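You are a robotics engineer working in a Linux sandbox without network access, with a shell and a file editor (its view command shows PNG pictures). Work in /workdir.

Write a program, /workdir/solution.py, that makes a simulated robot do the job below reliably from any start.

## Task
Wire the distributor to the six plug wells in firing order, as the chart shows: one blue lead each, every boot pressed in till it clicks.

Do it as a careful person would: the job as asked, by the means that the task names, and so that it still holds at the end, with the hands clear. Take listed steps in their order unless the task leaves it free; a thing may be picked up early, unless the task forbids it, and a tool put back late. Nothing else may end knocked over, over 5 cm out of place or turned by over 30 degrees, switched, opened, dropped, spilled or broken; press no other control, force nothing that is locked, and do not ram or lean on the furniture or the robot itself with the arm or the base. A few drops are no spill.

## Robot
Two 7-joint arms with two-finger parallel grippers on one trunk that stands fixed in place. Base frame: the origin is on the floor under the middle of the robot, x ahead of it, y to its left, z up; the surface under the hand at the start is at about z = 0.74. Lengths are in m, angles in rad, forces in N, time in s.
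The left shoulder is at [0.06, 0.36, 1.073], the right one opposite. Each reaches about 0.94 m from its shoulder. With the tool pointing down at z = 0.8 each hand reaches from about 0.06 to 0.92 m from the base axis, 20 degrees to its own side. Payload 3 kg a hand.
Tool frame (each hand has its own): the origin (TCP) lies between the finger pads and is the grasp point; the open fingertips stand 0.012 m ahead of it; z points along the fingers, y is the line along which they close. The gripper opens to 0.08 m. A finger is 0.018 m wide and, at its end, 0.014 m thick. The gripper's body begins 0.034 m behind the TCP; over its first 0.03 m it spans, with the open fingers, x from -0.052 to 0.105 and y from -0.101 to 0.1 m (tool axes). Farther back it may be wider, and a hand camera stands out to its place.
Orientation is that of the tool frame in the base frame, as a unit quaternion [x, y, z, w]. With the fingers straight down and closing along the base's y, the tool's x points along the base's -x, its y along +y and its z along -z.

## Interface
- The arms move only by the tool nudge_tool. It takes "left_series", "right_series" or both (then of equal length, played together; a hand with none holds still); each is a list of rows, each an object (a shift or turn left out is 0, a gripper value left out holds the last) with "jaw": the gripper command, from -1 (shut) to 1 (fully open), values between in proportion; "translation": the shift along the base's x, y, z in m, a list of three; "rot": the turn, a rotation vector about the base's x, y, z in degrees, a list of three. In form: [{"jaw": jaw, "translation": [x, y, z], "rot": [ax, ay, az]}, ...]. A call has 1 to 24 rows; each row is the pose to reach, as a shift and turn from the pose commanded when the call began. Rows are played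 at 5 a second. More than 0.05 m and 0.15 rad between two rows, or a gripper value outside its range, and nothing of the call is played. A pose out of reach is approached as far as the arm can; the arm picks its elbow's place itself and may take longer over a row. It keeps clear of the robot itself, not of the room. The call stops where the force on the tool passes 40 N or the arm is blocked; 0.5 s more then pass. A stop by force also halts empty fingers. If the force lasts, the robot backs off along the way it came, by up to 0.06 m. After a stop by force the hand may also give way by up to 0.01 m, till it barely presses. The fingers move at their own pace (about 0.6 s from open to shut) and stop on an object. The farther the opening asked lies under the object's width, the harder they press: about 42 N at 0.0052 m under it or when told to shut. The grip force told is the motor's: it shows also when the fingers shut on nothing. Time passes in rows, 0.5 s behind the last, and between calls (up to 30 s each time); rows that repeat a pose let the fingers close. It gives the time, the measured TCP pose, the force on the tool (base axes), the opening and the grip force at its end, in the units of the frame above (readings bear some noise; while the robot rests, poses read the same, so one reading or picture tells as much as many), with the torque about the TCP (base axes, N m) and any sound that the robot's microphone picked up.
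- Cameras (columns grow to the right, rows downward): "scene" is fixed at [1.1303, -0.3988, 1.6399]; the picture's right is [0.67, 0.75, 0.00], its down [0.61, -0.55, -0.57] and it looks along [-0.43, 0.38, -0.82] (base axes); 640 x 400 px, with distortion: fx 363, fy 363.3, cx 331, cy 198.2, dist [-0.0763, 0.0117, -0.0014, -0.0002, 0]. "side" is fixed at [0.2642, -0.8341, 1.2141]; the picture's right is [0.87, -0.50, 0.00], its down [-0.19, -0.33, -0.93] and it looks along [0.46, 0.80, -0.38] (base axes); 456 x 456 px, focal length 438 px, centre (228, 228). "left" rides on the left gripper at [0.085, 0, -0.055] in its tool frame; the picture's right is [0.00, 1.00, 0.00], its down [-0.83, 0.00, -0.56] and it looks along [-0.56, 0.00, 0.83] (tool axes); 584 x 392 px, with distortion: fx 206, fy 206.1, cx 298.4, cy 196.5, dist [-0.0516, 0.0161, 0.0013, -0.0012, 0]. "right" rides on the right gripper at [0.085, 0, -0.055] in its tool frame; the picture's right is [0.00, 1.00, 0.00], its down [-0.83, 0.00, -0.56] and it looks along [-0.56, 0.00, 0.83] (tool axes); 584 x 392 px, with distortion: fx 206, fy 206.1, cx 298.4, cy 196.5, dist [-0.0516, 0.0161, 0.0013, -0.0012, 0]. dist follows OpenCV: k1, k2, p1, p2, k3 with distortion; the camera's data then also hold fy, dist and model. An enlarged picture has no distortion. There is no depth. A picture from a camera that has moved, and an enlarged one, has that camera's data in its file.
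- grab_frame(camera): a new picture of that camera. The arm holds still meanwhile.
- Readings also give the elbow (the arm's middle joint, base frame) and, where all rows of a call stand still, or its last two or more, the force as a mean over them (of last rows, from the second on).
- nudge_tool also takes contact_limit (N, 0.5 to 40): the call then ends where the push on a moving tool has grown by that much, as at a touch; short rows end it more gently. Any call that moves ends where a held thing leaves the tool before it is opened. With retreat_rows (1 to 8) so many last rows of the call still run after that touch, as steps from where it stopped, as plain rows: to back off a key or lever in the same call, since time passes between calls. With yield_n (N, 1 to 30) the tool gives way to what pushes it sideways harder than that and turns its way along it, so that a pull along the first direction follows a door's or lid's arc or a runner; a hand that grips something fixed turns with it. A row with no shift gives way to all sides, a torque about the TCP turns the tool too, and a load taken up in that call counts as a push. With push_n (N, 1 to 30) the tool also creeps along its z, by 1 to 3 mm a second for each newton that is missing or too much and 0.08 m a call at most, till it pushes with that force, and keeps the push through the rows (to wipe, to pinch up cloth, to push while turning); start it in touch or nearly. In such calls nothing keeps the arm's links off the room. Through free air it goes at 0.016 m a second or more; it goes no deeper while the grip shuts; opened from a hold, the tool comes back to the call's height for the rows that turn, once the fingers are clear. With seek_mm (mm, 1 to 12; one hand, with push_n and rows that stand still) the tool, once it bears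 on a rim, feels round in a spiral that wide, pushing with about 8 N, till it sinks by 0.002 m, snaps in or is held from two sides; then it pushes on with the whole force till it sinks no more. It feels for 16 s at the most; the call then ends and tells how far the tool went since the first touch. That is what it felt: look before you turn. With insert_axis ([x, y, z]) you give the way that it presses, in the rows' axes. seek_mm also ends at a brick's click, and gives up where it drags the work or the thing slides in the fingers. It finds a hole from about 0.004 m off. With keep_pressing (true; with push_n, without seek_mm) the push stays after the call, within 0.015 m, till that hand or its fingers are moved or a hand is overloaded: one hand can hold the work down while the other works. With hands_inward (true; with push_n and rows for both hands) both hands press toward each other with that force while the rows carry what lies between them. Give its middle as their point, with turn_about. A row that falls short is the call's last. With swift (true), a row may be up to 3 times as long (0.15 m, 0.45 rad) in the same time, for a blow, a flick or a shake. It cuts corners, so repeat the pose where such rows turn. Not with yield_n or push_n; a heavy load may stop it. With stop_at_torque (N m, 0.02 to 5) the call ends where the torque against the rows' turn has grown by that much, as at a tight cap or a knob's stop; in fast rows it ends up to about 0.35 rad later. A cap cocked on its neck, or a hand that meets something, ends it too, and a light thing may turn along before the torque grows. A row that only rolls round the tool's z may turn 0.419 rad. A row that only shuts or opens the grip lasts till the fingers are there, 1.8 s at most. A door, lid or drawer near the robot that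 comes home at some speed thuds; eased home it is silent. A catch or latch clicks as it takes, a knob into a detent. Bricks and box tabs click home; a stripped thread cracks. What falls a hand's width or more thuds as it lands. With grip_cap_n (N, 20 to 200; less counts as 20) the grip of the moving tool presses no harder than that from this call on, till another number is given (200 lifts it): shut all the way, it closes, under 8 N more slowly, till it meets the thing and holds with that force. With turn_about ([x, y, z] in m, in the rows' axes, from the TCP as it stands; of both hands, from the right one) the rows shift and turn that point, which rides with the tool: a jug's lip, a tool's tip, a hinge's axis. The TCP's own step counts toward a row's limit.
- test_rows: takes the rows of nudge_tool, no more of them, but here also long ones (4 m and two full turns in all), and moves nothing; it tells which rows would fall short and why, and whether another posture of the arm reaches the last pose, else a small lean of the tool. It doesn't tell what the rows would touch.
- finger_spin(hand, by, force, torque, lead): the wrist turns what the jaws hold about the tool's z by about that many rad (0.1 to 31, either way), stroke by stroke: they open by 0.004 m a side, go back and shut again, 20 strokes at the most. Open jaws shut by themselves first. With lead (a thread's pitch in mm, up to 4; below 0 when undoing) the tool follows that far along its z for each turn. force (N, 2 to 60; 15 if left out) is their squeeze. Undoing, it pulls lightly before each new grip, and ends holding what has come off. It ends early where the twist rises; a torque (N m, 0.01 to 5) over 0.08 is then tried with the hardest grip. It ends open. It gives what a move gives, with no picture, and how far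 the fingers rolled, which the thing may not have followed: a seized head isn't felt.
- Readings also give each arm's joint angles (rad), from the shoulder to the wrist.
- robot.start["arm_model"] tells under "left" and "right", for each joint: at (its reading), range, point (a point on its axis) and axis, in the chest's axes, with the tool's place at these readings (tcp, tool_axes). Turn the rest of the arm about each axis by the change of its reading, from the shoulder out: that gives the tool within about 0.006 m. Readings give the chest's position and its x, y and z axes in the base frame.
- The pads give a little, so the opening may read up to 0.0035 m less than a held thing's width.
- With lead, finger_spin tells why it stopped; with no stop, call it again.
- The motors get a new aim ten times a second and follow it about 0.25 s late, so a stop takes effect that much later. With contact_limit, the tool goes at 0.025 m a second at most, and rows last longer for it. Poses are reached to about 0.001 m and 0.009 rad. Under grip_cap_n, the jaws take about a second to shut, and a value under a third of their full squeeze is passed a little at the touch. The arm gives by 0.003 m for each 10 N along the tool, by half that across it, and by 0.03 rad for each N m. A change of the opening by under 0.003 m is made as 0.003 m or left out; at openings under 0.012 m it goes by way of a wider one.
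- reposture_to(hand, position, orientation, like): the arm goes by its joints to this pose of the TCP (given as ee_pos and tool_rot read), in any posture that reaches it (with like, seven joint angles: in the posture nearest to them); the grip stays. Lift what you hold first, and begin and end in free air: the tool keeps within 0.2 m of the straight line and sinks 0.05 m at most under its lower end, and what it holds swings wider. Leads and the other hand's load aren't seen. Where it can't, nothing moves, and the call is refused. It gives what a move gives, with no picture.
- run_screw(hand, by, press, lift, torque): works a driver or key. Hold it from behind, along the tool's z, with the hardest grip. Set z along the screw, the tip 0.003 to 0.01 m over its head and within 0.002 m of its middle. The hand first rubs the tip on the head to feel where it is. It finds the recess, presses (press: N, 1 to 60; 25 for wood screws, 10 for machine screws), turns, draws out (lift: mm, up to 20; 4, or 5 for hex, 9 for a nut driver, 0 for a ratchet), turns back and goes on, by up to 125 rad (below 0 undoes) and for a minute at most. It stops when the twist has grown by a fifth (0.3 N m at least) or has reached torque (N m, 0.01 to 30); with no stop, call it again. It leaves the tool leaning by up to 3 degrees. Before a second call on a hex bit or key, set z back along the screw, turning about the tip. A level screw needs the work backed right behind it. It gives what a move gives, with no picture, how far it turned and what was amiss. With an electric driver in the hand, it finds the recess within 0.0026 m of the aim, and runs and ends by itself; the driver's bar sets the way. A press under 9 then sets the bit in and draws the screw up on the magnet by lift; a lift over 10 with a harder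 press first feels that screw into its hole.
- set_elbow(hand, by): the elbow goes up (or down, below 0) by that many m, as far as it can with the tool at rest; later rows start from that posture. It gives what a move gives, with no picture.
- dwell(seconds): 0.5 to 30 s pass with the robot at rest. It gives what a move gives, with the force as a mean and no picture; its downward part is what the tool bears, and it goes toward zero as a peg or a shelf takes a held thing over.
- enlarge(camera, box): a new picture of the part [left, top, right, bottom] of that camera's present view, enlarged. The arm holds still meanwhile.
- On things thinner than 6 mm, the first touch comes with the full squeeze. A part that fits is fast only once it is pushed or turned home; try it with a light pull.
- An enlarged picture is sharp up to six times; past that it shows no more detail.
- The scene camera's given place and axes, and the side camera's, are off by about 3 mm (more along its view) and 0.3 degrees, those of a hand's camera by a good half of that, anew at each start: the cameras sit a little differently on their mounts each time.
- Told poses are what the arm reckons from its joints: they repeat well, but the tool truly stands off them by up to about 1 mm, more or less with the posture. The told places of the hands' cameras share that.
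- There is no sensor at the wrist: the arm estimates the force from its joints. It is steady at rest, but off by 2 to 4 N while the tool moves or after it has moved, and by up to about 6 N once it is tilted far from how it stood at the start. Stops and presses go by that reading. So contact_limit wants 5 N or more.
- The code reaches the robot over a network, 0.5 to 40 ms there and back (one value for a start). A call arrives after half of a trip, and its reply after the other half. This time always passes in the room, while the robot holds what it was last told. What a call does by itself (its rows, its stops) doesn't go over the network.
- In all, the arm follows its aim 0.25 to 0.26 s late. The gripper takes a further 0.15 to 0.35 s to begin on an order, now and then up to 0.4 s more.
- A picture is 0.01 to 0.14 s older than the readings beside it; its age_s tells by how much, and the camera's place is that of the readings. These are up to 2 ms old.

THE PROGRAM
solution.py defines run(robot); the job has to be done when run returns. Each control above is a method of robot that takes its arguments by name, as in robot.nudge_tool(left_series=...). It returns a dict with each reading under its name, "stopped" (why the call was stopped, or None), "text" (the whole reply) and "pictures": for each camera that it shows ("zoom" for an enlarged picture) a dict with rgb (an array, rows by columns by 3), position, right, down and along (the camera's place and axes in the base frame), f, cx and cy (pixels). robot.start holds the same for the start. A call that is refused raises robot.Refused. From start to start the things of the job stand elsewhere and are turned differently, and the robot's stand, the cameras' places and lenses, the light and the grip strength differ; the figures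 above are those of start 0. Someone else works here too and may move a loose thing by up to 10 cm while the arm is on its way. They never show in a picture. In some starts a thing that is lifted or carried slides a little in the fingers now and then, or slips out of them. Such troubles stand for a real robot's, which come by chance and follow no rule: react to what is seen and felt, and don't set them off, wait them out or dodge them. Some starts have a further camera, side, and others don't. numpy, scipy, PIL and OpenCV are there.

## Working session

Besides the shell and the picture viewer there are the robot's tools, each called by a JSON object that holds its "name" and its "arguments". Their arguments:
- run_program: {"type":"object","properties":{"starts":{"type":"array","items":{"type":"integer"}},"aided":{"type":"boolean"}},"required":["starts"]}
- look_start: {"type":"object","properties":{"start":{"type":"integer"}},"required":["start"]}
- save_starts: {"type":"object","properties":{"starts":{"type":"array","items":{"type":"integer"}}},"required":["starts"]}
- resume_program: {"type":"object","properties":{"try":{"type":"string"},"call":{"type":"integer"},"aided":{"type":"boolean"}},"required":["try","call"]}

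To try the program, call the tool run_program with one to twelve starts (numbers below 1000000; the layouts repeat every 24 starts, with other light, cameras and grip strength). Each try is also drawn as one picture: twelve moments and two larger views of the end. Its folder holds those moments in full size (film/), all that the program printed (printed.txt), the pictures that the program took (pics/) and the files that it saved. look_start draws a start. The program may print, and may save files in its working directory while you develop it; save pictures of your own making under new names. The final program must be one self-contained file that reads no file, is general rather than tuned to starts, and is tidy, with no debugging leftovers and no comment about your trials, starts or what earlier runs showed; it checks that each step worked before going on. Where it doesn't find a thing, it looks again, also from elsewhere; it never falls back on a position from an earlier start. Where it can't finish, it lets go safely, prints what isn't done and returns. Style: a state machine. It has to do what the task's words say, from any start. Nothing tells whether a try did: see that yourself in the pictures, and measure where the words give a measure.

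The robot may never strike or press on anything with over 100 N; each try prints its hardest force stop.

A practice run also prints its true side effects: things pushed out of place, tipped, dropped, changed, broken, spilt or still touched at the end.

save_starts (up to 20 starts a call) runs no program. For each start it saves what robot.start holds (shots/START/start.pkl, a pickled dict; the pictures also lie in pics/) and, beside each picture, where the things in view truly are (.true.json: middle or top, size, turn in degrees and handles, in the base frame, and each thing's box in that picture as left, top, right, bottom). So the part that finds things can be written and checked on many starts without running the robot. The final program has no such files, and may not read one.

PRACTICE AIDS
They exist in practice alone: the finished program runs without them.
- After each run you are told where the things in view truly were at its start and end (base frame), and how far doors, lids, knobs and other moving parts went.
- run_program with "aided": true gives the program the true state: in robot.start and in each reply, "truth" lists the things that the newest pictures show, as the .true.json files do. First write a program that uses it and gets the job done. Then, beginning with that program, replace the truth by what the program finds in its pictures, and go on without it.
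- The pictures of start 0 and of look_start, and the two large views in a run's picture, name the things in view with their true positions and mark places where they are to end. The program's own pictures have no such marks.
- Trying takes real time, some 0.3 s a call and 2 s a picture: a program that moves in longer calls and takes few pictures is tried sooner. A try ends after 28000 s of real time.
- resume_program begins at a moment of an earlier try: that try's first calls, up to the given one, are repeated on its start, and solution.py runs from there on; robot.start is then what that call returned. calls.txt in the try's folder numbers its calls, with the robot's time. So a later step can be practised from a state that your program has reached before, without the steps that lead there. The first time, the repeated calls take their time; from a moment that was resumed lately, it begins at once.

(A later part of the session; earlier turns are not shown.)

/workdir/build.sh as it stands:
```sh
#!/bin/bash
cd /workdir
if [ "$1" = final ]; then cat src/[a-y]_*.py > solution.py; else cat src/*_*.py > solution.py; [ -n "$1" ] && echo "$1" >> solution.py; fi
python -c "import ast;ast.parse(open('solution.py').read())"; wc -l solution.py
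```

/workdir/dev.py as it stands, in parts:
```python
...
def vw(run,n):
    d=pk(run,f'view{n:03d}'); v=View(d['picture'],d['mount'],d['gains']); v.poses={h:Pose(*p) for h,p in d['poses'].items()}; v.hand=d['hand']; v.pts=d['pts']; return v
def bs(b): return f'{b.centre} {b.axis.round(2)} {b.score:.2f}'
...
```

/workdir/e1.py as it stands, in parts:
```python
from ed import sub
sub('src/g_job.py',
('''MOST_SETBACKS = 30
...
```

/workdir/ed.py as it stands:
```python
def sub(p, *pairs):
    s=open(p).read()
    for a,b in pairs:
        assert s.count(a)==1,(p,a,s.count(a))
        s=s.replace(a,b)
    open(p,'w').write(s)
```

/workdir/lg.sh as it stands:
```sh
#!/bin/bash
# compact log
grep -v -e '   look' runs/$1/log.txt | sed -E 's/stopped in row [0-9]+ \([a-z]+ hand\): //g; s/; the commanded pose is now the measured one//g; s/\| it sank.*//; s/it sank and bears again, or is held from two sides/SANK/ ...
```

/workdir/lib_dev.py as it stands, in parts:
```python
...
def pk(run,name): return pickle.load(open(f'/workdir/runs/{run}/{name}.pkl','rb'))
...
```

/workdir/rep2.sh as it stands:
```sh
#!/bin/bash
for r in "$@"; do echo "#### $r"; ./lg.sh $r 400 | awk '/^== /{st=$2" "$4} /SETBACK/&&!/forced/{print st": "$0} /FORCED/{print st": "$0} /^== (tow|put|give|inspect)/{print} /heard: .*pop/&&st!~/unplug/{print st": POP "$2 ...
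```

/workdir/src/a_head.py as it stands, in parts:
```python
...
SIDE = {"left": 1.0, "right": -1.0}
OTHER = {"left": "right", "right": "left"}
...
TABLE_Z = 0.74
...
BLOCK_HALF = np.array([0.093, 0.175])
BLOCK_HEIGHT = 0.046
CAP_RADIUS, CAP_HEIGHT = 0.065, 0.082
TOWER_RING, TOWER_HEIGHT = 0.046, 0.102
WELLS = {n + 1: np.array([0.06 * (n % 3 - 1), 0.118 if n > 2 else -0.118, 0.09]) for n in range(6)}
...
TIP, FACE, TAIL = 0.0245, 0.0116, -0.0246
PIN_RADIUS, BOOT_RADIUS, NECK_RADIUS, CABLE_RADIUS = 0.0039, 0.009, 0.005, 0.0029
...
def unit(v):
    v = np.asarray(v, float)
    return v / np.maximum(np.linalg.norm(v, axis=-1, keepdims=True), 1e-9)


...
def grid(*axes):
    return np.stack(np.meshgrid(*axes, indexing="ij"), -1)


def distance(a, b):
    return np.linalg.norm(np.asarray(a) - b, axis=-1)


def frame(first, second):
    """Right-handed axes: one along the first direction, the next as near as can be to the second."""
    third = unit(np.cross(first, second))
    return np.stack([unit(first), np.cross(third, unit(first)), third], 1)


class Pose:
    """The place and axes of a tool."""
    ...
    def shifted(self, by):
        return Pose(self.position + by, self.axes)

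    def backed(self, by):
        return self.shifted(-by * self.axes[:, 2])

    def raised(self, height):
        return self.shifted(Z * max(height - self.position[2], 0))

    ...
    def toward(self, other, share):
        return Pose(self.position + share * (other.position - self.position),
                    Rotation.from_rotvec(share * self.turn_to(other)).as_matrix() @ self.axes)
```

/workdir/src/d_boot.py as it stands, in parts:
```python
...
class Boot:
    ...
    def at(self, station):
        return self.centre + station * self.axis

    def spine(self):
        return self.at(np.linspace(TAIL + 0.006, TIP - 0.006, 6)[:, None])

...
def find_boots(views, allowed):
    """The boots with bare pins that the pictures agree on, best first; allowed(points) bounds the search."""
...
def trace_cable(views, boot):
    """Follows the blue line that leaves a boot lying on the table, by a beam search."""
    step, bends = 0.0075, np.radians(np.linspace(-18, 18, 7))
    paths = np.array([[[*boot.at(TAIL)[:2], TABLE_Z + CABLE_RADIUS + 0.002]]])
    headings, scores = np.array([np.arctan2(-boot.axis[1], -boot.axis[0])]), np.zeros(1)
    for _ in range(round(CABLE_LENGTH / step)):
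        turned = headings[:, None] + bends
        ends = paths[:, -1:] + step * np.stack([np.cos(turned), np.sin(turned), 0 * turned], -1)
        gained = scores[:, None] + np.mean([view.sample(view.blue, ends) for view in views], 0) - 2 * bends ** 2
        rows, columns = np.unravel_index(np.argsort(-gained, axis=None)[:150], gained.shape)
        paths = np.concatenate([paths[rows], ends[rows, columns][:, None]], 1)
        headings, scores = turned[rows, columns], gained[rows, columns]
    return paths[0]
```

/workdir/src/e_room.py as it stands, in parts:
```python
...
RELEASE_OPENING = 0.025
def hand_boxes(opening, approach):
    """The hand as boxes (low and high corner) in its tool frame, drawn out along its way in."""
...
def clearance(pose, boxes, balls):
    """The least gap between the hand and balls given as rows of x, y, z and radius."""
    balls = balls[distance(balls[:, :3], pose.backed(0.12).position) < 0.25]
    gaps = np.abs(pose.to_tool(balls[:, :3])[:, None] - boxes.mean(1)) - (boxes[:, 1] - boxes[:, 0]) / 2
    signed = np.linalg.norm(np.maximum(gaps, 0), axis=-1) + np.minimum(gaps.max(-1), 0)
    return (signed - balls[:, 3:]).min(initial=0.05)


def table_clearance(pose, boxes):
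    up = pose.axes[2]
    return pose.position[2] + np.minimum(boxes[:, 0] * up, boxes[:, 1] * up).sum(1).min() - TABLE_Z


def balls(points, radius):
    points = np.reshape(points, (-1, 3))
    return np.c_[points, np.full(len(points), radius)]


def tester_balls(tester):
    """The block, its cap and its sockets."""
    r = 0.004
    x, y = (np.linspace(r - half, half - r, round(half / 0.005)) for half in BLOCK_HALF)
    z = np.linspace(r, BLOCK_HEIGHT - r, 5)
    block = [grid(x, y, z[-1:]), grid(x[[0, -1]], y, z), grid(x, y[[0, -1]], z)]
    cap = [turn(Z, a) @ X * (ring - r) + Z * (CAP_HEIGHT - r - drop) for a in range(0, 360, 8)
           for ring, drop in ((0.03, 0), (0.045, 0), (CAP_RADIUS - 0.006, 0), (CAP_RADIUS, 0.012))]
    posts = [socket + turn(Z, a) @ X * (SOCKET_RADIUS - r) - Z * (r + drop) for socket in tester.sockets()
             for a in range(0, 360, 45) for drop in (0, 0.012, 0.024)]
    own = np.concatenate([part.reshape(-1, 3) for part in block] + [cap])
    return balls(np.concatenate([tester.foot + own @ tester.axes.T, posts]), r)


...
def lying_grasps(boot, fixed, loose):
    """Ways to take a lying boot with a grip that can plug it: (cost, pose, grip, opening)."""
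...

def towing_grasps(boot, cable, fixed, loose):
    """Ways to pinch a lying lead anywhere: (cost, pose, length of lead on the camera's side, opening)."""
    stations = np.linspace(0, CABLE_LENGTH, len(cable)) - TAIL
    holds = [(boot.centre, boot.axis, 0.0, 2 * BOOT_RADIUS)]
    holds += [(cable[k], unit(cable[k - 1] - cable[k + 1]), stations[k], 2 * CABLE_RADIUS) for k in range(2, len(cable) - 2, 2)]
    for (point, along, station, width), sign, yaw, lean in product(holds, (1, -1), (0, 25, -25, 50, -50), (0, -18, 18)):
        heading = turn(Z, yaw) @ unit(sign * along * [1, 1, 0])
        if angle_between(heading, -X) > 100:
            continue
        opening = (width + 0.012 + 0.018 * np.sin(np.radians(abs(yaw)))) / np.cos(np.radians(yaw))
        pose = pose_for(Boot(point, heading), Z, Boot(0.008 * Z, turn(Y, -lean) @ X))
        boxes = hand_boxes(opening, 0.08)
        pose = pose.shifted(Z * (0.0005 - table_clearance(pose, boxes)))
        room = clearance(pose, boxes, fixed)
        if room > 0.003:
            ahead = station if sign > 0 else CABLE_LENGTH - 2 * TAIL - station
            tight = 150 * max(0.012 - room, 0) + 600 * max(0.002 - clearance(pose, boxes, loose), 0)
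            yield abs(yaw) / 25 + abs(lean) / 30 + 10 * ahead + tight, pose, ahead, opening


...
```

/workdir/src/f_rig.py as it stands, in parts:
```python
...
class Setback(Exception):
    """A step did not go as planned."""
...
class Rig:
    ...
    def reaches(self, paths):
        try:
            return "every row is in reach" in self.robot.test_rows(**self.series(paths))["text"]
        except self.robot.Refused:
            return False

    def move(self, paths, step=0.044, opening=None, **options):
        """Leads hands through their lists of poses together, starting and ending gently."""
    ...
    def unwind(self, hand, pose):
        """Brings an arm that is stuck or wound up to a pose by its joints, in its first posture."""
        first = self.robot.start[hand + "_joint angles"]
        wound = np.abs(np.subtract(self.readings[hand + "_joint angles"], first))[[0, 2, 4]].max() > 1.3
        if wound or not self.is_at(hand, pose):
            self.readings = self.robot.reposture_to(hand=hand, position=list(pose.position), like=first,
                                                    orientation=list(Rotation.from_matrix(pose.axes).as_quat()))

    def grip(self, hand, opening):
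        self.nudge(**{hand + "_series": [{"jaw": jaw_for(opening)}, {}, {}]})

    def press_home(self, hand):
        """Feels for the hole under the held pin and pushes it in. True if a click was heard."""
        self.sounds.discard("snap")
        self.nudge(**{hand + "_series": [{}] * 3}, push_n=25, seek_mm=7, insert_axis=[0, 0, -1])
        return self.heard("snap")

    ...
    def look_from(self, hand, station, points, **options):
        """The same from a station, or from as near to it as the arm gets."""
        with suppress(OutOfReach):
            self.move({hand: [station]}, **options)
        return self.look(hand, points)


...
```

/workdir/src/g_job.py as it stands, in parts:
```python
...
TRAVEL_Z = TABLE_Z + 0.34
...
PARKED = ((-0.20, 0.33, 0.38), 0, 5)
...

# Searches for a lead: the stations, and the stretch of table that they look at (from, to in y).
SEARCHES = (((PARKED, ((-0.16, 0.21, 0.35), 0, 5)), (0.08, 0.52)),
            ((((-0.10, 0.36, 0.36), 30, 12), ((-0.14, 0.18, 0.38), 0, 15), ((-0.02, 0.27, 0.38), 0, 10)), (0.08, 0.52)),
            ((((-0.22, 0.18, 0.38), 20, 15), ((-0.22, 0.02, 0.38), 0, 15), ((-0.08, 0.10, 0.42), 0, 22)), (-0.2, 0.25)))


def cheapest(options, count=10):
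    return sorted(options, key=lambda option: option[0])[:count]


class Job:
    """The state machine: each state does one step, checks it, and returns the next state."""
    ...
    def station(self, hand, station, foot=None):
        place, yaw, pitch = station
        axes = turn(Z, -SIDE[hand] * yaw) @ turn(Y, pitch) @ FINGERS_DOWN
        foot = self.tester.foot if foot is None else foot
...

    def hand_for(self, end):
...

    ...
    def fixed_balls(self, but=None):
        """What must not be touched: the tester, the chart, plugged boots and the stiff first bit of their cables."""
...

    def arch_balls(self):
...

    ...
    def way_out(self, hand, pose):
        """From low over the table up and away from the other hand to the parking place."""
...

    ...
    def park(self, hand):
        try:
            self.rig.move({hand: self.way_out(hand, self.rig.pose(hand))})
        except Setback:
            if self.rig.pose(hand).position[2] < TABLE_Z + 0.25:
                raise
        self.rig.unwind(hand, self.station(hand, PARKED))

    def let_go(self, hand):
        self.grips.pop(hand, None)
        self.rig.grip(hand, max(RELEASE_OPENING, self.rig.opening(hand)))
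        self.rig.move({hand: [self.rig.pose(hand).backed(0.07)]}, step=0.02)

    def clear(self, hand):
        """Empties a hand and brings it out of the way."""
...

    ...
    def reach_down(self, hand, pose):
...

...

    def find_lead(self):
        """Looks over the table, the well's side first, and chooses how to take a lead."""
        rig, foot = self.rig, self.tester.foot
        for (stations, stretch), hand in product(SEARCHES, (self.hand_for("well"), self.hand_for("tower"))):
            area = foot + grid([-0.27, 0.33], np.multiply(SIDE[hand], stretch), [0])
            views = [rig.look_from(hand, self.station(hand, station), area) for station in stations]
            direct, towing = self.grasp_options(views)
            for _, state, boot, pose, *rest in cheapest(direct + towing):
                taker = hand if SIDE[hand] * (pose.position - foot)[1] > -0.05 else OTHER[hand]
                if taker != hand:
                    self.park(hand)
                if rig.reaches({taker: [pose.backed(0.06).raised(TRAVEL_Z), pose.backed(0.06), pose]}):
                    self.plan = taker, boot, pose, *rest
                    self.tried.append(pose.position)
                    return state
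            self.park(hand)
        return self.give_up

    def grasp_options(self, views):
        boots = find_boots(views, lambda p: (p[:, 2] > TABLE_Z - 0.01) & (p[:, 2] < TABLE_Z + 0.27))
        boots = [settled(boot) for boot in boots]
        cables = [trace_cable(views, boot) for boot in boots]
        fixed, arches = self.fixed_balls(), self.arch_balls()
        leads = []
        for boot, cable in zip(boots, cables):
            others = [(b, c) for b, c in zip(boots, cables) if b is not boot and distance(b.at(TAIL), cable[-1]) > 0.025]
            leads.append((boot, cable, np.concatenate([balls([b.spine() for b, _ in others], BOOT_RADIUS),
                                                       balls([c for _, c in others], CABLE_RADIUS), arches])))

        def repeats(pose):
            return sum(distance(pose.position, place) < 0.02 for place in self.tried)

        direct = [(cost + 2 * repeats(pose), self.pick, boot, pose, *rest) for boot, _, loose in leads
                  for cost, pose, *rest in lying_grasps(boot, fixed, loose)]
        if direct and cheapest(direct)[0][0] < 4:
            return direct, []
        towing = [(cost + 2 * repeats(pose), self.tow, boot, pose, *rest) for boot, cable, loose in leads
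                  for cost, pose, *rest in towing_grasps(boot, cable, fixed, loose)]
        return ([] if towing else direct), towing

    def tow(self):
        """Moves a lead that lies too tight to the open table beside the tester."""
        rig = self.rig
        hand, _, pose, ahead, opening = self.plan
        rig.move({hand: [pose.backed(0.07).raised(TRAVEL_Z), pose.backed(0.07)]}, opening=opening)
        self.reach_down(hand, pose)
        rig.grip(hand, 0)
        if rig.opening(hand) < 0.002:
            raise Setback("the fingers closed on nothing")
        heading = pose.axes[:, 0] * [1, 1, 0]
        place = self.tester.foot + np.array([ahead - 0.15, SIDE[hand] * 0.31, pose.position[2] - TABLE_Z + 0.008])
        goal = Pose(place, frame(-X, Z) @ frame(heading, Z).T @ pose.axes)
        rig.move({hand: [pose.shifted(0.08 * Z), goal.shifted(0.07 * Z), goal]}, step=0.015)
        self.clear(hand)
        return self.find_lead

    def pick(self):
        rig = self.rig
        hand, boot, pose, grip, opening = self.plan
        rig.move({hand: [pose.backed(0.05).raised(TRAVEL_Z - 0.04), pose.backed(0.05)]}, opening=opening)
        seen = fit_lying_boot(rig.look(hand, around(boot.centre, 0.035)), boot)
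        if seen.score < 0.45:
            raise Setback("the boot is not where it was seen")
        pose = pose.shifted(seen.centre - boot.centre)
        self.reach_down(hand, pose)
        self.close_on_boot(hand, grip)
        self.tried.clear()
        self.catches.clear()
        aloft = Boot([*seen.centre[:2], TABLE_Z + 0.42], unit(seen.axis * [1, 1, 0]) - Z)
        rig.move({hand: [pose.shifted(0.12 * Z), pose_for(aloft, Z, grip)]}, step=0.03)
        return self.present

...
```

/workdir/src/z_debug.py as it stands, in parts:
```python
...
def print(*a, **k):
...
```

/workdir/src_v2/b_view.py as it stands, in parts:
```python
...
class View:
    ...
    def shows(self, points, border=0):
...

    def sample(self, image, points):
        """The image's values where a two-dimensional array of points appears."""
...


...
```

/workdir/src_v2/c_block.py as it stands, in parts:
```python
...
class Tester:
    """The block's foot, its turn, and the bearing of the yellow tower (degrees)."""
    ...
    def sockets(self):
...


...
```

View /workdir/v/a.png

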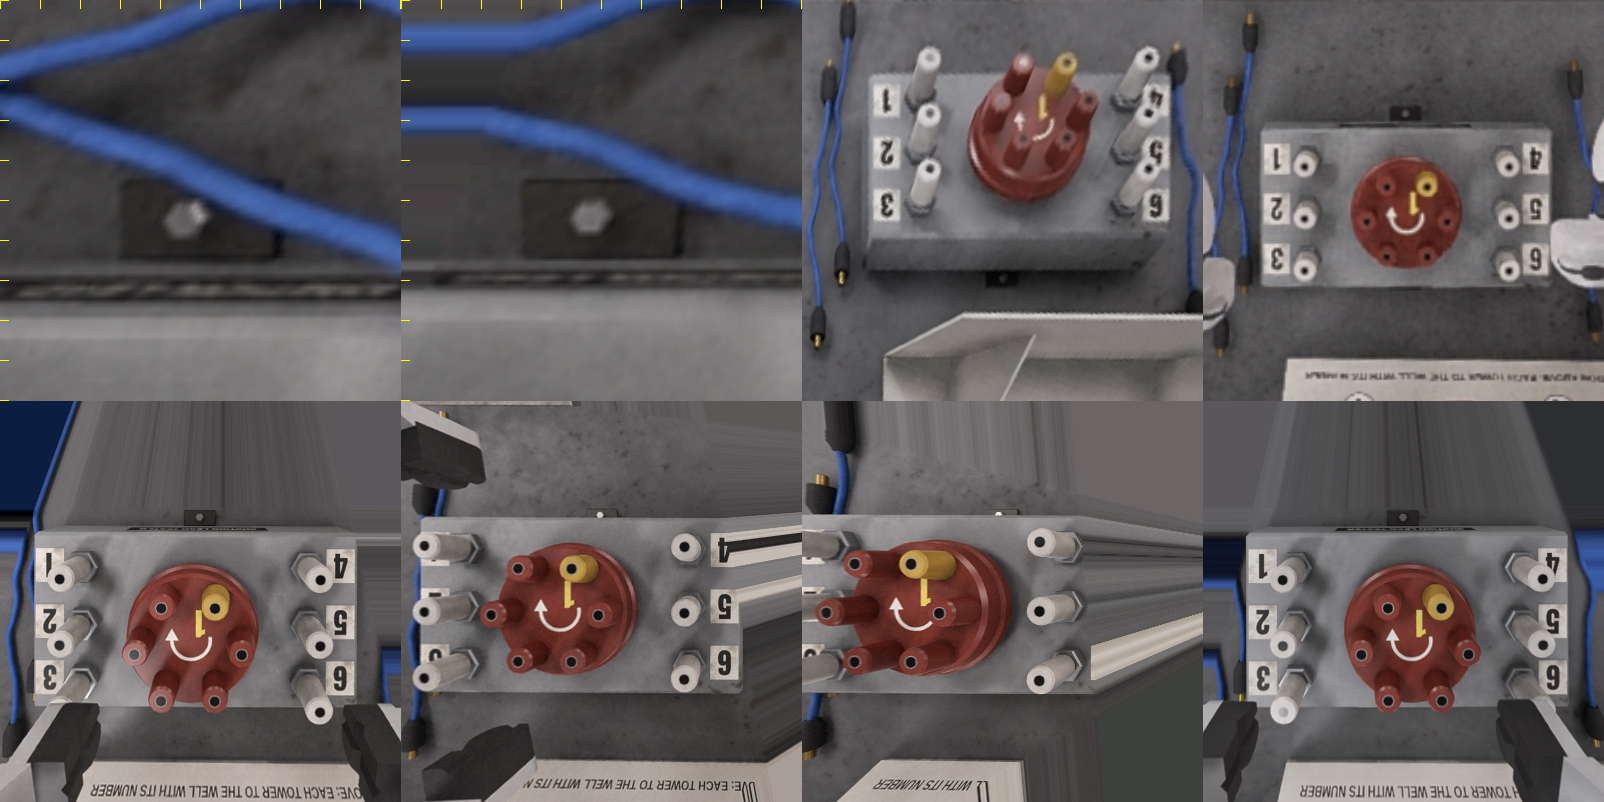

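```bash
cd /workdir && for s in 66 70 67 49; do grep -m1 '   tester' runs/023_start$s/log.txt | cut -c1-40; ./lg.sh 023_start$s 250 | grep -B3 'SETBACK.*force on the tool changed' | grep -e plan -e SETB | sed -E 's/the force on the tool changed by//; s/\(the readings[^)]*\)//' | cut -c1-250; done
```

```text
   tester [ 0.6308 -0.1191  0.7407] 0.08
   plan left [ 0.4775 -0.1079  0.749 ] [-0.05 -1.    0.  ] 0.61 tcp [0.4802 0.1563 0.7525] z [ 0.  0. -1.] x [-0.05  1.    0.  ] 0.0178
   SETBACK 408  as much as was asked; the commanded pose now lies on the row's line, as far along as the tool got {'left': (([0.4803, 0.156 , 0.7654]), 0.018, [0.6, 0.5, 0.0]), 'right': (([ 0.5111, -0.4493,  1.0589]), 
   plan left [ 0.4777 -0.1094  0.749 ] [-0.04 -1.    0.  ] 0.61 tcp [0.4795 0.1249 0.7525] z [ 0.  0. -1.] x [0.04 1.   0.  ] 0.0178
   SETBACK 421  as much as was asked; the commanded pose now lies on the row's line, as far along as the tool got {'left': (([0.4802, 0.1246, 0.7596]), 0.018, [2.6, -2.0, -0.4]), 'right': (([ 0.5108, -0.4493,  1.059 ])
   plan left [ 0.4771 -0.1093  0.749 ] [-0.07 -1.    0.  ] 0.60 tcp [0.48   0.095  0.7525] z [ 0.  0. -1.] x [-0.04  1.    0.  ] 0.0178
   SETBACK 434  as much as was asked; the commanded pose now lies on the row's line, as far along as the tool got {'left': (([0.4805, 0.0951, 0.7583]), 0.018, [0.4, -0.9, 0.7]), 'right': (([ 0.51  , -0.4494,  1.0591]),
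   tester [0.5793 0.0798 0.7401] -0.02 1
   plan right [0.4407 0.1625 0.753 ] [-0.02  1.    0.07] 0.64 tcp [ 0.4341 -0.104   0.7548] z [-0.01  0.31 -0.95] x [ 0.02 -0.95 -0.31] 0.0178
   SETBACK 318  as much as was asked; the commanded pose now lies on the row's line, as far along as the tool got {'left': (([0.4586, 0.4099, 1.0583]), 0.0255, [0.7, -0.6, -0.2]), 'right': (([ 0.4344, -0.1094,  0.7709]
   plan right [0.4415 0.1614 0.749 ] [0.01 1.   0.  ] 0.63 tcp [ 0.4337 -0.0748  0.7548] z [ 0.13  0.28 -0.95] x [-0.41 -0.86 -0.31] 0.02803366480432233
   SETBACK 331  as much as was asked; the commanded pose now lies on the row's line, as far along as the tool got {'left': (([0.4583, 0.4098, 1.0575]), 0.0255, [0.3, -0.3, 0.7]), 'right': (([ 0.4325, -0.0767,  0.7627])
   plan right [0.4413 0.1612 0.749 ] [0. 1. 0.] 0.69 tcp [0.4344 0.0022 0.7525] z [ 0.  0. -1.] x [-0. -1.  0.] 0.0178
   SETBACK 344  as much as was asked; the commanded pose now lies on the row's line, as far along as the tool got {'left': (([0.4584, 0.4104, 1.0577]), 0.0255, [-0.5, -0.6, 0.2]), 'right': (([0.4346, 0.0027, 0.7589]), 
   plan right [0.4421 0.1607 0.749 ] [0. 1. 0.] 0.68 tcp [ 0.4345 -0.1058  0.7548] z [ 0.    0.31 -0.95] x [-0.   -0.95 -0.31] 0.0178
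   SETBACK 357  as much as was asked; the commanded pose now lies on the row's line, as far along as the tool got {'left': (([0.4591, 0.4101, 1.0572]), 0.0255, [0.8, 1.0, 0.4]), 'right': (([ 0.4347, -0.1105,  0.7717]),
   tester [ 0.5307 -0.0189  0.7401] 0.12
   plan right [0.3719 0.1506 0.749 ] [-0.09  1.    0.  ] 0.82 tcp [ 0.3815 -0.0966  0.7525] z [ 0.  0. -1.] x [-0.02 -1.    0.  ] 0.0178
   SETBACK 326  as much as was asked; the commanded pose now lies on the row's line, as far along as the tool got {'left': (([0.4105, 0.3109, 1.0575]), 0.025, [-1.5, -0.8, -0.1]), 'right': (([ 0.3817, -0.0966,  0.7706]
   tester [ 0.5295 -0.0714  0.7399] -0.1
   plan left [ 0.3805 -0.0913  0.749 ] [-0.19 -0.98  0.  ] 0.71 tcp [0.3887 0.0072 0.7525] z [ 0.  0. -1.] x [ 0.02 -1.    0.  ] 0.0178
   SETBACK 440  as much as was asked; the commanded pose now lies on the row's line, as far along as the tool got {'left': (([0.3888, 0.0067, 0.7587]), 0.018, [1.1, 0.8, 3.3]), 'right': (([ 0.409 , -0.4007,  1.0584]), 
```

```bash
cd /workdir && cat > e2.py <<'EOF'
from ed import sub
sub('src/a_head.py',
('''BLOCK_HEIGHT = 0.046
''','''BLOCK_HEIGHT = 0.046
BOLT_TAB = np.array([0.02, 0.04, 0.006])  # one at the middle of each long side
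'''))
sub('src/d_boot.py',
('''    """Follows the blue line that leaves a boot lying on the table, by a beam search."""
''','''    """Follows the blue line from a boot over the table by a beam search: its points, and which of them were seen."""

    def blueness(points):
        return np.array([view.sample(view.blue, points) * view.shows(points) for view in views])

'''),
('''np.mean([view.sample(view.blue, ends) for view in views], 0) - 2 * bends ** 2''','''blueness(ends).mean(0) - 2 * bends ** 2'''),
('''    return paths[0]
''','''    return paths[0], np.sum(blueness(paths[:1])[:, 0] > 0.4, 0) > 1
'''))
sub('src/e_room.py',
('''    """The block, its cap and its sockets."""''','''    """The block with its tabs, its cap and its sockets."""'''),
('''    block = [grid(x, y, z[-1:]), grid(x[[0, -1]], y, z), grid(x, y[[0, -1]], z)]
''','''    tab = BLOCK_HALF[0] + np.linspace(r, BOLT_TAB[0] - r, 3)
    block = [grid(x, y, z[-1:]), grid(x[[0, -1]], y, z), grid(x, y[[0, -1]], z),
             grid(np.r_[tab, -tab], np.linspace(-1, 1, 5) * (BOLT_TAB[1] / 2 - r), [BOLT_TAB[2] - r])]
'''),
('''def towing_grasps(boot, cable, fixed, loose):''','''def towing_grasps(boot, cable, seen, fixed, loose):'''),
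('''    holds += [(cable[k], unit(cable[k - 1] - cable[k + 1]), stations[k], 2 * CABLE_RADIUS) for k in range(2, len(cable) - 2, 2)]
''','''    holds += [(cable[k], unit(cable[k - 1] - cable[k + 1]), stations[k], 2 * CABLE_RADIUS)
              for k in range(2, len(cable) - 2, 2) if seen[k - 1:k + 3].all()]
'''),
('''        pose = pose.shifted(Z * (0.0005 - table_clearance(pose, boxes)))
''','''        if point[2] < TABLE_Z + 2 * BOOT_RADIUS:
            pose = pose.shifted(Z * (0.0005 - table_clearance(pose, boxes)))
'''))
sub('src/f_rig.py',
('''    def press_home(self, hand):''','''    def release(self, hand):
        holding = self.readings[hand + "_finger_force"] > 10
        self.grip(hand, max(RELEASE_OPENING, self.opening(hand) + 0.007 * holding))

    def press_home(self, hand):'''))
sub('src/g_job.py',
('''        try:
            self.rig.move({hand: self.way_out(hand, self.rig.pose(hand))})
        except Setback:
            if self.rig.pose(hand).position[2] < TABLE_Z + 0.25:
                raise
        self.rig.unwind(hand, self.station(hand, PARKED))
''','''        """Brings a hand up and aside. If it sticks on the way, it turns upright as it rises."""
        rig, parked = self.rig, self.station(hand, PARKED)
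        try:
            rig.move({hand: self.way_out(hand, rig.pose(hand))})
        except Setback:
            with suppress(Setback):
                rig.move({hand: [Pose(rig.pose(hand).raised(TRAVEL_Z).position + 0.03 * X, parked.axes)]}, step=0.015)
            if rig.pose(hand).position[2] < TABLE_Z + 0.2:
                raise
        rig.unwind(hand, parked)
'''),
('''        self.rig.grip(hand, max(RELEASE_OPENING, self.rig.opening(hand)))
        self.rig.move({hand: [self.rig.pose(hand).backed(0.07)]}, step=0.02)
''','''        self.rig.release(hand)
        with suppress(OutOfReach):
            self.rig.move({hand: [self.rig.pose(hand).backed(0.07)]}, step=0.02)
'''))
s=open('src/g_job.py').read()
a=s.index('    def find_lead(self):'); b=s.index('    def pick(self):')
s=s[:a]+'''    def find_lead(self):
        """Looks over the table, the well's side first, until there is a good way to take a lead."""
        options, hands = [], (self.hand_for("well"), self.hand_for("tower"))
        for (stations, stretch), hand in product(SEARCHES, hands):
            area = self.tester.foot + grid([-0.29, 0.33], np.multiply(SIDE[hand], stretch), [0])
            found = self.grasp_options([self.rig.look_from(hand, self.station(hand, station), area) for station in stations])
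            state = self.choose(hand, [option for option in found if option[0] < POOR_COST])
            if state:
                return state
            options += [option for option in found if option[0] >= POOR_COST]
            self.park(hand)
        return self.choose(hands[0], options) or self.give_up

    def grasp_options(self, views):
        """Ways to pick or tow the leads that the pictures show: (cost, state, boot, pose, ...)."""
        boots = find_boots(views, lambda p: (p[:, 2] > TABLE_Z - 0.01) & (p[:, 2] < TABLE_Z + 0.27))
        leads = [(boot, *trace_cable(views, boot)) for boot in map(settled, boots)]
        fixed, arches = self.fixed_balls(), self.arch_balls()

        def loose(boot, cable):
            others = [(b, c[seen]) for b, c, seen in leads if b is not boot and distance(b.at(TAIL), cable[-1]) > 0.025]
            return np.concatenate([arches, *[balls(b.spine(), BOOT_RADIUS) for b, _ in others],
                                   *[balls(c, CABLE_RADIUS) for _, c in others]])

        def repeats(pose):
            return sum(distance(pose.position, place) < 0.02 for place in self.tried)

        options = [(cost + 2 * repeats(pose), self.pick, boot, pose, *rest) for boot, cable, _ in leads
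                   for cost, pose, *rest in lying_grasps(boot, fixed, loose(boot, cable))]
        options = [(cost if cost < TOW_COST else cost + POOR_COST, *rest) for cost, *rest in options]
        if not options or cheapest(options)[0][0] > TOW_COST:
            options += [(cost + TOW_COST + 2 * repeats(pose), self.tow, boot, pose, *rest) for boot, cable, seen in leads
                        for cost, pose, *rest in towing_grasps(boot, cable, seen, fixed, loose(boot, cable))]
        return options

    def choose(self, hand, options):
        """Plans the best option in reach, for this hand unless it lies on the other's side. Gives its state."""
        for _, state, boot, pose, detail, opening in cheapest(options):
            taker = hand if SIDE[hand] * (pose.position - self.tester.foot)[1] > -0.05 else OTHER[hand]
            if taker != hand:
                self.park(hand)
            onward = self.tow_path(taker, pose, detail) if state == self.tow else []
            if self.rig.reaches({taker: [pose.backed(0.06).raised(TRAVEL_Z), pose.backed(0.06), pose, *onward]}):
                self.plan = taker, boot, pose, detail, opening
                self.tried.append(pose.position)
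                return state
        return None

    def tow_path(self, hand, pose, ahead):
        """Sideways clear of the tester, as low as can be, and then to where the lead's end points to the robot."""
        foot, obstacles = self.tester.foot, np.concatenate([self.fixed_balls(), self.arch_balls()])
        place = np.array([max(foot[0] - 0.15, 0.45) + ahead, foot[1] + SIDE[hand] * 0.32, TABLE_Z + 0.023])
        goal = Pose(place, frame(-X, Z) @ frame(pose.axes[:, 0] * [1, 1, 0], Z).T @ pose.axes)
        beside = pose.shifted(Y * (place - pose.position))
        for height in TABLE_Z + np.array([0.09, 0.16, 0.25]):
            path = [corner.raised(height) for corner in (pose, beside, goal)]
            if all(clearance(a.toward(b, share), hand_boxes(0.02, 0), obstacles) > 0.008
                   for a, b in zip(path, path[1:]) for share in np.linspace(0.05, 1, 20)):
                break
        return path + [goal]

    def tow(self):
        """Moves a lead that lies too tight to the open table beside the tester."""
        rig = self.rig
        hand, _, pose, ahead, opening = self.plan
        rig.move({hand: [pose.backed(0.07).raised(TRAVEL_Z), pose.backed(0.07)]}, opening=opening)
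        self.reach_down(hand, pose)
        rig.grip(hand, 0)
        if not 0.002 < rig.opening(hand) < 0.024:
            raise Setback("the fingers did not close on a lead")
        rig.move({hand: self.tow_path(hand, pose, ahead)}, step=0.015)
        self.clear(hand)
        return self.find_lead

'''+s[b:]
a=s.index('# Searches for a lead'); b=s.index('def cheapest')
s=s[:a]+'''# Searches for a lead: the stations, and the stretch of table that they look at (from, to in y).
SEARCHES = (((PARKED, ((-0.16, 0.21, 0.35), 0, 5)), (0.08, 0.52)),
            ((((-0.22, 0.18, 0.38), 20, 15), ((-0.22, 0.02, 0.38), 0, 15), ((-0.08, 0.10, 0.42), 0, 22)), (-0.2, 0.25)),
            ((((-0.10, 0.36, 0.36), 30, 12), ((-0.14, 0.18, 0.38), 0, 15), ((-0.02, 0.27, 0.38), 0, 10)), (0.08, 0.52)))

# Costs of taking a lead: towing it first is dearer than any fair pick; poor ways wait until all has been searched.
TOW_COST, POOR_COST = 4, 7


'''+s[b:]
open('src/g_job.py','w').write(s)
EOF
python e2.py; ./build.sh; cat > t28.py <<'EOF'
from dev import *
import re
ims=[]
for a in sys.argv[1:]:
    run,call=a.split(':'); run='023_start'+run if len(run)<4 else run
    L=open(f'runs/{run}/log.txt').read().split('\n')
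    i=next(i for i,l in enumerate(L) if re.match(rf'== \w+ lead \d call {call} ',l))
    ns=[int(l.split()[1]) for l in L[:i] if l.startswith('   look')][-2:]
    d=pk(run,'state%03d'%int(call)); job=Job.__new__(Job); job.tester=Tester(*d.pop('tester')); vars(job).update(d); job.tried=[]
    views=[vw(run,n) for n in ns]; t=time.time()
    opts=cheapest(job.grasp_options(views),4); print(a,'%.1fs'%(time.time()-t),job.tester.foot)
    for o in opts[:3]:
        print('   %.1f'%o[0],o[1].__name__,bs(o[2]),o[3].position,o[3].axes[:,0].round(2),o[-1], [round(p.position[2],2) for p in job.tow_path('left' if o[3].position[1]>job.tester.foot[1] else 'right',o[3],o[4])] if o[1]==job.tow else '')
EOF
python t28.py 52:205 52:325 52:380 67:309 67:418 49:395 66:405 70:315 67:323 68:327
```

```text
1337 solution.py
52:205 0.9s [0.6299 0.0288 0.7417]
   6.2 tow [0.5829 0.2317 0.749 ] [-0.98  0.18  0.  ] 0.55 [0.782  0.1995 0.7525] [-0.96  0.28  0.  ] 0.0178 [np.float64(0.83), np.float64(0.83), np.float64(0.83), np.float64(0.76)]
   6.2 tow [0.5829 0.2317 0.749 ] [-0.98  0.18  0.  ] 0.55 [0.7964 0.1953 0.7525] [-0.96  0.28  0.  ] 0.0178 [np.float64(0.83), np.float64(0.83), np.float64(0.83), np.float64(0.76)]
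   6.3 tow [0.5829 0.2317 0.749 ] [-0.98  0.18  0.  ] 0.55 [0.8107 0.191  0.7525] [-0.96  0.28  0.  ] 0.0178 [np.float64(0.83), np.float64(0.83), np.float64(0.83), np.float64(0.76)]
52:325 0.5s [0.6299 0.0288 0.7417]
   6.6 tow [0.4996 0.2017 0.749 ] [0.12 0.99 0.  ] 0.77 [0.4979 0.2035 0.7548] [-0.65  0.69 -0.31] 0.06812327947250814 [np.float64(0.83), np.float64(0.83), np.float64(0.83), np.float64(0.76)]
   6.8 tow [0.4996 0.2017 0.749 ] [0.12 0.99 0.  ] 0.77 [0.4996 0.2017 0.7525] [-0.68  0.73  0.  ] 0.06812327947250814 [np.float64(0.83), np.float64(0.83), np.float64(0.83), np.float64(0.76)]
   7.4 tow [0.4996 0.2017 0.749 ] [0.12 0.99 0.  ] 0.77 [0.4938 0.1639 0.7548] [-0.72  0.62 -0.31] 0.049143448784811104 [np.float64(0.83), np.float64(0.83), np.float64(0.83), np.float64(0.76)]
52:380 0.5s [0.6299 0.0288 0.7417]
   6.6 tow [0.5001 0.2016 0.749 ] [0.12 0.99 0.  ] 0.78 [0.4985 0.2034 0.7548] [-0.65  0.69 -0.31] 0.06812327947250814 [np.float64(0.83), np.float64(0.83), np.float64(0.83), np.float64(0.76)]
   6.9 tow [0.5001 0.2016 0.749 ] [0.12 0.99 0.  ] 0.78 [0.5001 0.2016 0.7525] [-0.68  0.73  0.  ] 0.06812327947250814 [np.float64(0.83), np.float64(0.83), np.float64(0.83), np.float64(0.76)]
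   7.5 tow [0.5001 0.2016 0.749 ] [0.12 0.99 0.  ] 0.78 [0.4943 0.1639 0.7548] [-0.72  0.62 -0.31] 0.049143448784811104 [np.float64(0.83), np.float64(0.83), np.float64(0.83), np.float64(0.76)]
67:309 0.6s [ 0.5307 -0.0189  0.7401]
   5.0 tow [0.456  0.1841 0.7964] [0.2  0.97 0.15] 0.72 [0.456  0.1841 0.8044] [-0.23  0.97  0.  ] 0.041494875415664725 [np.float64(0.83), np.float64(0.83), np.float64(0.83), np.float64(0.76)]
   5.6 tow [0.456  0.1841 0.7964] [0.2  0.97 0.15] 0.72 [0.4555 0.1865 0.804 ] [-0.22  0.93 -0.31] 0.041494875415664725 [np.float64(0.83), np.float64(0.83), np.float64(0.83), np.float64(0.76)]
   6.0 tow [0.3719 0.1507 0.749 ] [-0.08  1.    0.  ] 0.79 [0.3719 0.1507 0.7525] [-0.82  0.58  0.  ] 0.06812327947250814 [np.float64(0.83), np.float64(0.83), np.float64(0.83), np.float64(0.76)]
67:418 0.3s [ 0.5307 -0.0189  0.7401]
   6.6 tow [ 0.3753 -0.083   0.749 ] [-0.22 -0.98  0.  ] 0.74 [ 0.3731 -0.0841  0.7548] [-0.84 -0.44 -0.31] 0.06812327947250814 [np.float64(0.83), np.float64(0.83), np.float64(0.83), np.float64(0.76)]
   6.7 tow [ 0.3753 -0.083   0.749 ] [-0.22 -0.98  0.  ] 0.74 [ 0.3823 -0.0441  0.7525] [-0.52 -0.85  0.  ] 0.02803366480432233 [np.float64(0.83), np.float64(0.83), np.float64(0.83), np.float64(0.76)]
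   7.2 tow [ 0.3753 -0.083   0.749 ] [-0.22 -0.98  0.  ] 0.74 [ 0.3753 -0.083   0.7525] [-0.89 -0.46  0.  ] 0.06812327947250814 [np.float64(0.83), np.float64(0.83), np.float64(0.83), np.float64(0.76)]
49:395 0.3s [ 0.5295 -0.0714  0.7399]
   6.3 tow [ 0.3804 -0.0929  0.755 ] [-0.18 -0.98  0.08] 0.71 [ 0.3804 -0.0929  0.7525] [-0.58 -0.82  0.  ] 0.041494875415664725 [np.float64(0.83), np.float64(0.83), np.float64(0.83), np.float64(0.76)]
   6.7 tow [ 0.3804 -0.0929  0.755 ] [-0.18 -0.98  0.08] 0.71 [ 0.3782 -0.0942  0.7548] [-0.83 -0.47 -0.31] 0.06812327947250814 [np.float64(0.83), np.float64(0.83), np.float64(0.83), np.float64(0.76)]
   7.3 tow [ 0.3804 -0.0929  0.755 ] [-0.18 -0.98  0.08] 0.71 [ 0.3804 -0.0929  0.7525] [-0.87 -0.5   0.  ] 0.06812327947250814 [np.float64(0.83), np.float64(0.83), np.float64(0.83), np.float64(0.76)]
66:405 0.3s [ 0.6308 -0.1191  0.7407]
   7.6 tow [ 0.4775 -0.1079  0.749 ] [-0.05 -1.    0.  ] 0.61 [ 0.4755 -0.1094  0.7548] [-0.76 -0.57 -0.31] 0.06812327947250814 [np.float64(0.83), np.float64(0.83), np.float64(0.83), np.float64(0.76)]
   10.7 tow [ 0.4775 -0.1079  0.749 ] [-0.05 -1.    0.  ] 0.61 [ 0.4757 -0.1062  0.7548] [-0.7   0.65 -0.31] 0.06812327947250814 [np.float64(0.83), np.float64(0.83), np.float64(0.83), np.float64(0.76)]
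70:315 0.5s [0.5793 0.0798 0.7401]
   9.7 tow [0.4407 0.1625 0.753 ] [-0.02  1.    0.07] 0.64 [0.4376 0.0782 0.7525] [-0.85 -0.53  0.  ] 0.049143448784811104 [np.float64(0.83), np.float64(0.83), np.float64(0.83), np.float64(0.76)]
   10.0 tow [0.4407 0.1625 0.753 ] [-0.02  1.    0.07] 0.64 [0.4355 0.0769 0.7548] [-0.81 -0.51 -0.31] 0.049143448784811104 [np.float64(0.83), np.float64(0.83), np.float64(0.83), np.float64(0.76)]
   19.0 tow [0.4407 0.1625 0.753 ] [-0.02  1.    0.07] 0.64 [0.4389 0.0931 0.7525] [-0.71  0.71  0.  ] 0.049143448784811104 [np.float64(0.99), np.float64(0.99), np.float64(0.99), np.float64(0.76)]
67:323 0.5s [ 0.5307 -0.0189  0.7401]
   5.0 tow [0.4543 0.1873 0.796 ] [0.18 0.97 0.15] 0.74 [0.4543 0.1873 0.804 ] [-0.25  0.97  0.  ] 0.041494875415664725 [np.float64(0.83), np.float64(0.83), np.float64(0.83), np.float64(0.76)]
   5.6 tow [0.4543 0.1873 0.796 ] [0.18 0.97 0.15] 0.74 [0.4536 0.1897 0.8036] [-0.24  0.92 -0.31] 0.041494875415664725 [np.float64(0.83), np.float64(0.83), np.float64(0.83), np.float64(0.76)]
   6.0 tow [0.3719 0.1506 0.749 ] [-0.09  1.    0.  ] 0.82 [0.3719 0.1506 0.7525] [-0.82  0.57  0.  ] 0.06812327947250814 [np.float64(0.83), np.float64(0.83), np.float64(0.83), np.float64(0.76)]
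68:327 0.4s [0.5809 0.0288 0.7401]
```

```bash
cd /workdir && python - <<'EOF'
from ed import sub
sub('src/g_job.py',('''        if not 0.002 < rig.opening(hand) < 0.024:
            raise Setback("the fingers did not close on a lead")
''','''        if rig.opening(hand) < 0.002:
            raise Setback("the fingers closed on nothing")
'''))
EOF
for s in 70 68; do ./lg.sh 023_start$s 200 | grep -B4 "grip will not do" | grep -e '== plug' -e 'held 2' -e SETB | cut -c1-130; done; ./build.sh "$(cat hook1.txt)"
```

```text
== plug_tower lead 5 call 122 t 195
   held 2 gain 0.34 [ 0.0012 -0.      0.0087] [ 0.79 -0.02  0.62] 0.86 lean 38.2 tip moved [ 0.0039 -0.0005 -0.0038]
   SETBACK 128 the right hand's grip will not do {'left': (([0.4297, 0.1009, 1.1493]), 0.0177, [-0.2, -0.2, 0.5]), 'right': (([ 0.
== plug_tower lead 5 call 143 t 232
   held 2 gain 0.27 [0.001  0.0002 0.0084] [0.74 0.01 0.68] 0.85 lean 42.5 tip moved [ 0.0012  0.0004 -0.0013]
   held 2 gain 0.11 [-0.0016 -0.0005  0.01  ] [ 0.69 -0.    0.73] 0.89 lean 46.5 tip moved [-0.0007 -0.0006  0.0003]
   SETBACK 151 the right hand's grip will not do {'left': (([0.43  , 0.1012, 1.1498]), 0.0175, [0.3, 0.3, 0.7]), 'right': (([ 0.40
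== plug_tower lead 6 call 438 t 702
   held 2 gain 0.35 [ 0.0028 -0.0002  0.0071] [ 0.91 -0.    0.41] 0.87 lean 24.1 tip moved [ 0.0024 -0.0003 -0.0053]
   held 2 gain 0.75 [-0.0058 -0.0003  0.0194] [0.69 0.01 0.72] 0.91 lean 46.1 tip moved [-0.0067 -0.      0.0108]
   SETBACK 446 the left hand's grip will not do {'left': (([0.4034, 0.1352, 1.0817]), 0.0251, [-0.6, -0.1, 0.1]), 'right': (([ 0.4
== plug_tower lead 6 call 481 t 772
   held 2 gain 0.66 [-0.0027 -0.0002  0.0144] [ 0.68 -0.03  0.73] 0.87 lean 46.8 tip moved [-0.0019 -0.0009  0.0048]
   held 2 gain 0.16 [-0.0041 -0.0003  0.0148] [ 0.73 -0.03  0.68] 0.90 lean 42.8 tip moved [ 0.0009  0.0009 -0.0003]
   SETBACK 489 the right hand's grip will not do {'left': (([0.43  , 0.1044, 1.1541]), 0.0174, [0.6, 0.5, 1.1]), 'right': (([ 0.40
== plug_tower lead 6 call 373 t 608
   held 2 gain 0.72 [-0.0045 -0.0007  0.0164] [ 0.7  -0.03  0.71] 0.87 lean 45.7 tip moved [-0.0034 -0.0015  0.0064]
   SETBACK 379 the right hand's grip will not do {'left': (([0.4304, 0.1005, 1.1495]), 0.0173, [-0.6, 1.0, -0.9]), 'right': (([ 0.
== plug_tower lead 6 call 393 t 641
   held 2 gain 0.66 [-0.0023 -0.0007  0.0139] [ 0.73 -0.04  0.69] 0.85 lean 43.5 tip moved [-0.0025 -0.0016  0.0044]
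   held 2 gain 0.70 [-0.0033  0.0007  0.0181] [0.76 0.02 0.65] 0.88 lean 40.3 tip moved [-0.0007  0.0011  0.0065]
   SETBACK 401 the left hand's grip will not do {'left': (([0.4046, 0.1355, 1.0824]), 0.0253, [0.9, 0.8, -2.7]), 'right': (([ 0.43
== plug_tower lead 1 call 458 t 744
   held 2 gain 0.81 [-0.0057 -0.0005  0.0175] [0.67 0.02 0.75] 0.93 lean 48.3 tip moved [-0.0055  0.0001  0.0083]
   SETBACK 464 the left hand's grip will not do {'left': (([0.4049, 0.1346, 1.0816]), 0.0252, [-0.3, 1.5, -0.6]), 'right': (([ 0.4
== plug_tower lead 1 call 503 t 817
   held 2 gain 0.40 [ 0.002  -0.0007  0.0114] [0.78 0.01 0.63] 0.92 lean 38.8 tip moved [ 0.0027  0.0002 -0.0016]
   held 2 gain 0.37 [-0.002  -0.0003  0.0113] [ 0.69 -0.01  0.72] 0.90 lean 46.3 tip moved [-0.0011 -0.0007  0.0016]
   SETBACK 511 the left hand's grip will not do {'left': (([0.4047, 0.1351, 1.0822]), 0.0247, [-0.4, 1.9, -0.6]), 'right': (([ 0.4
1356 solution.py
```

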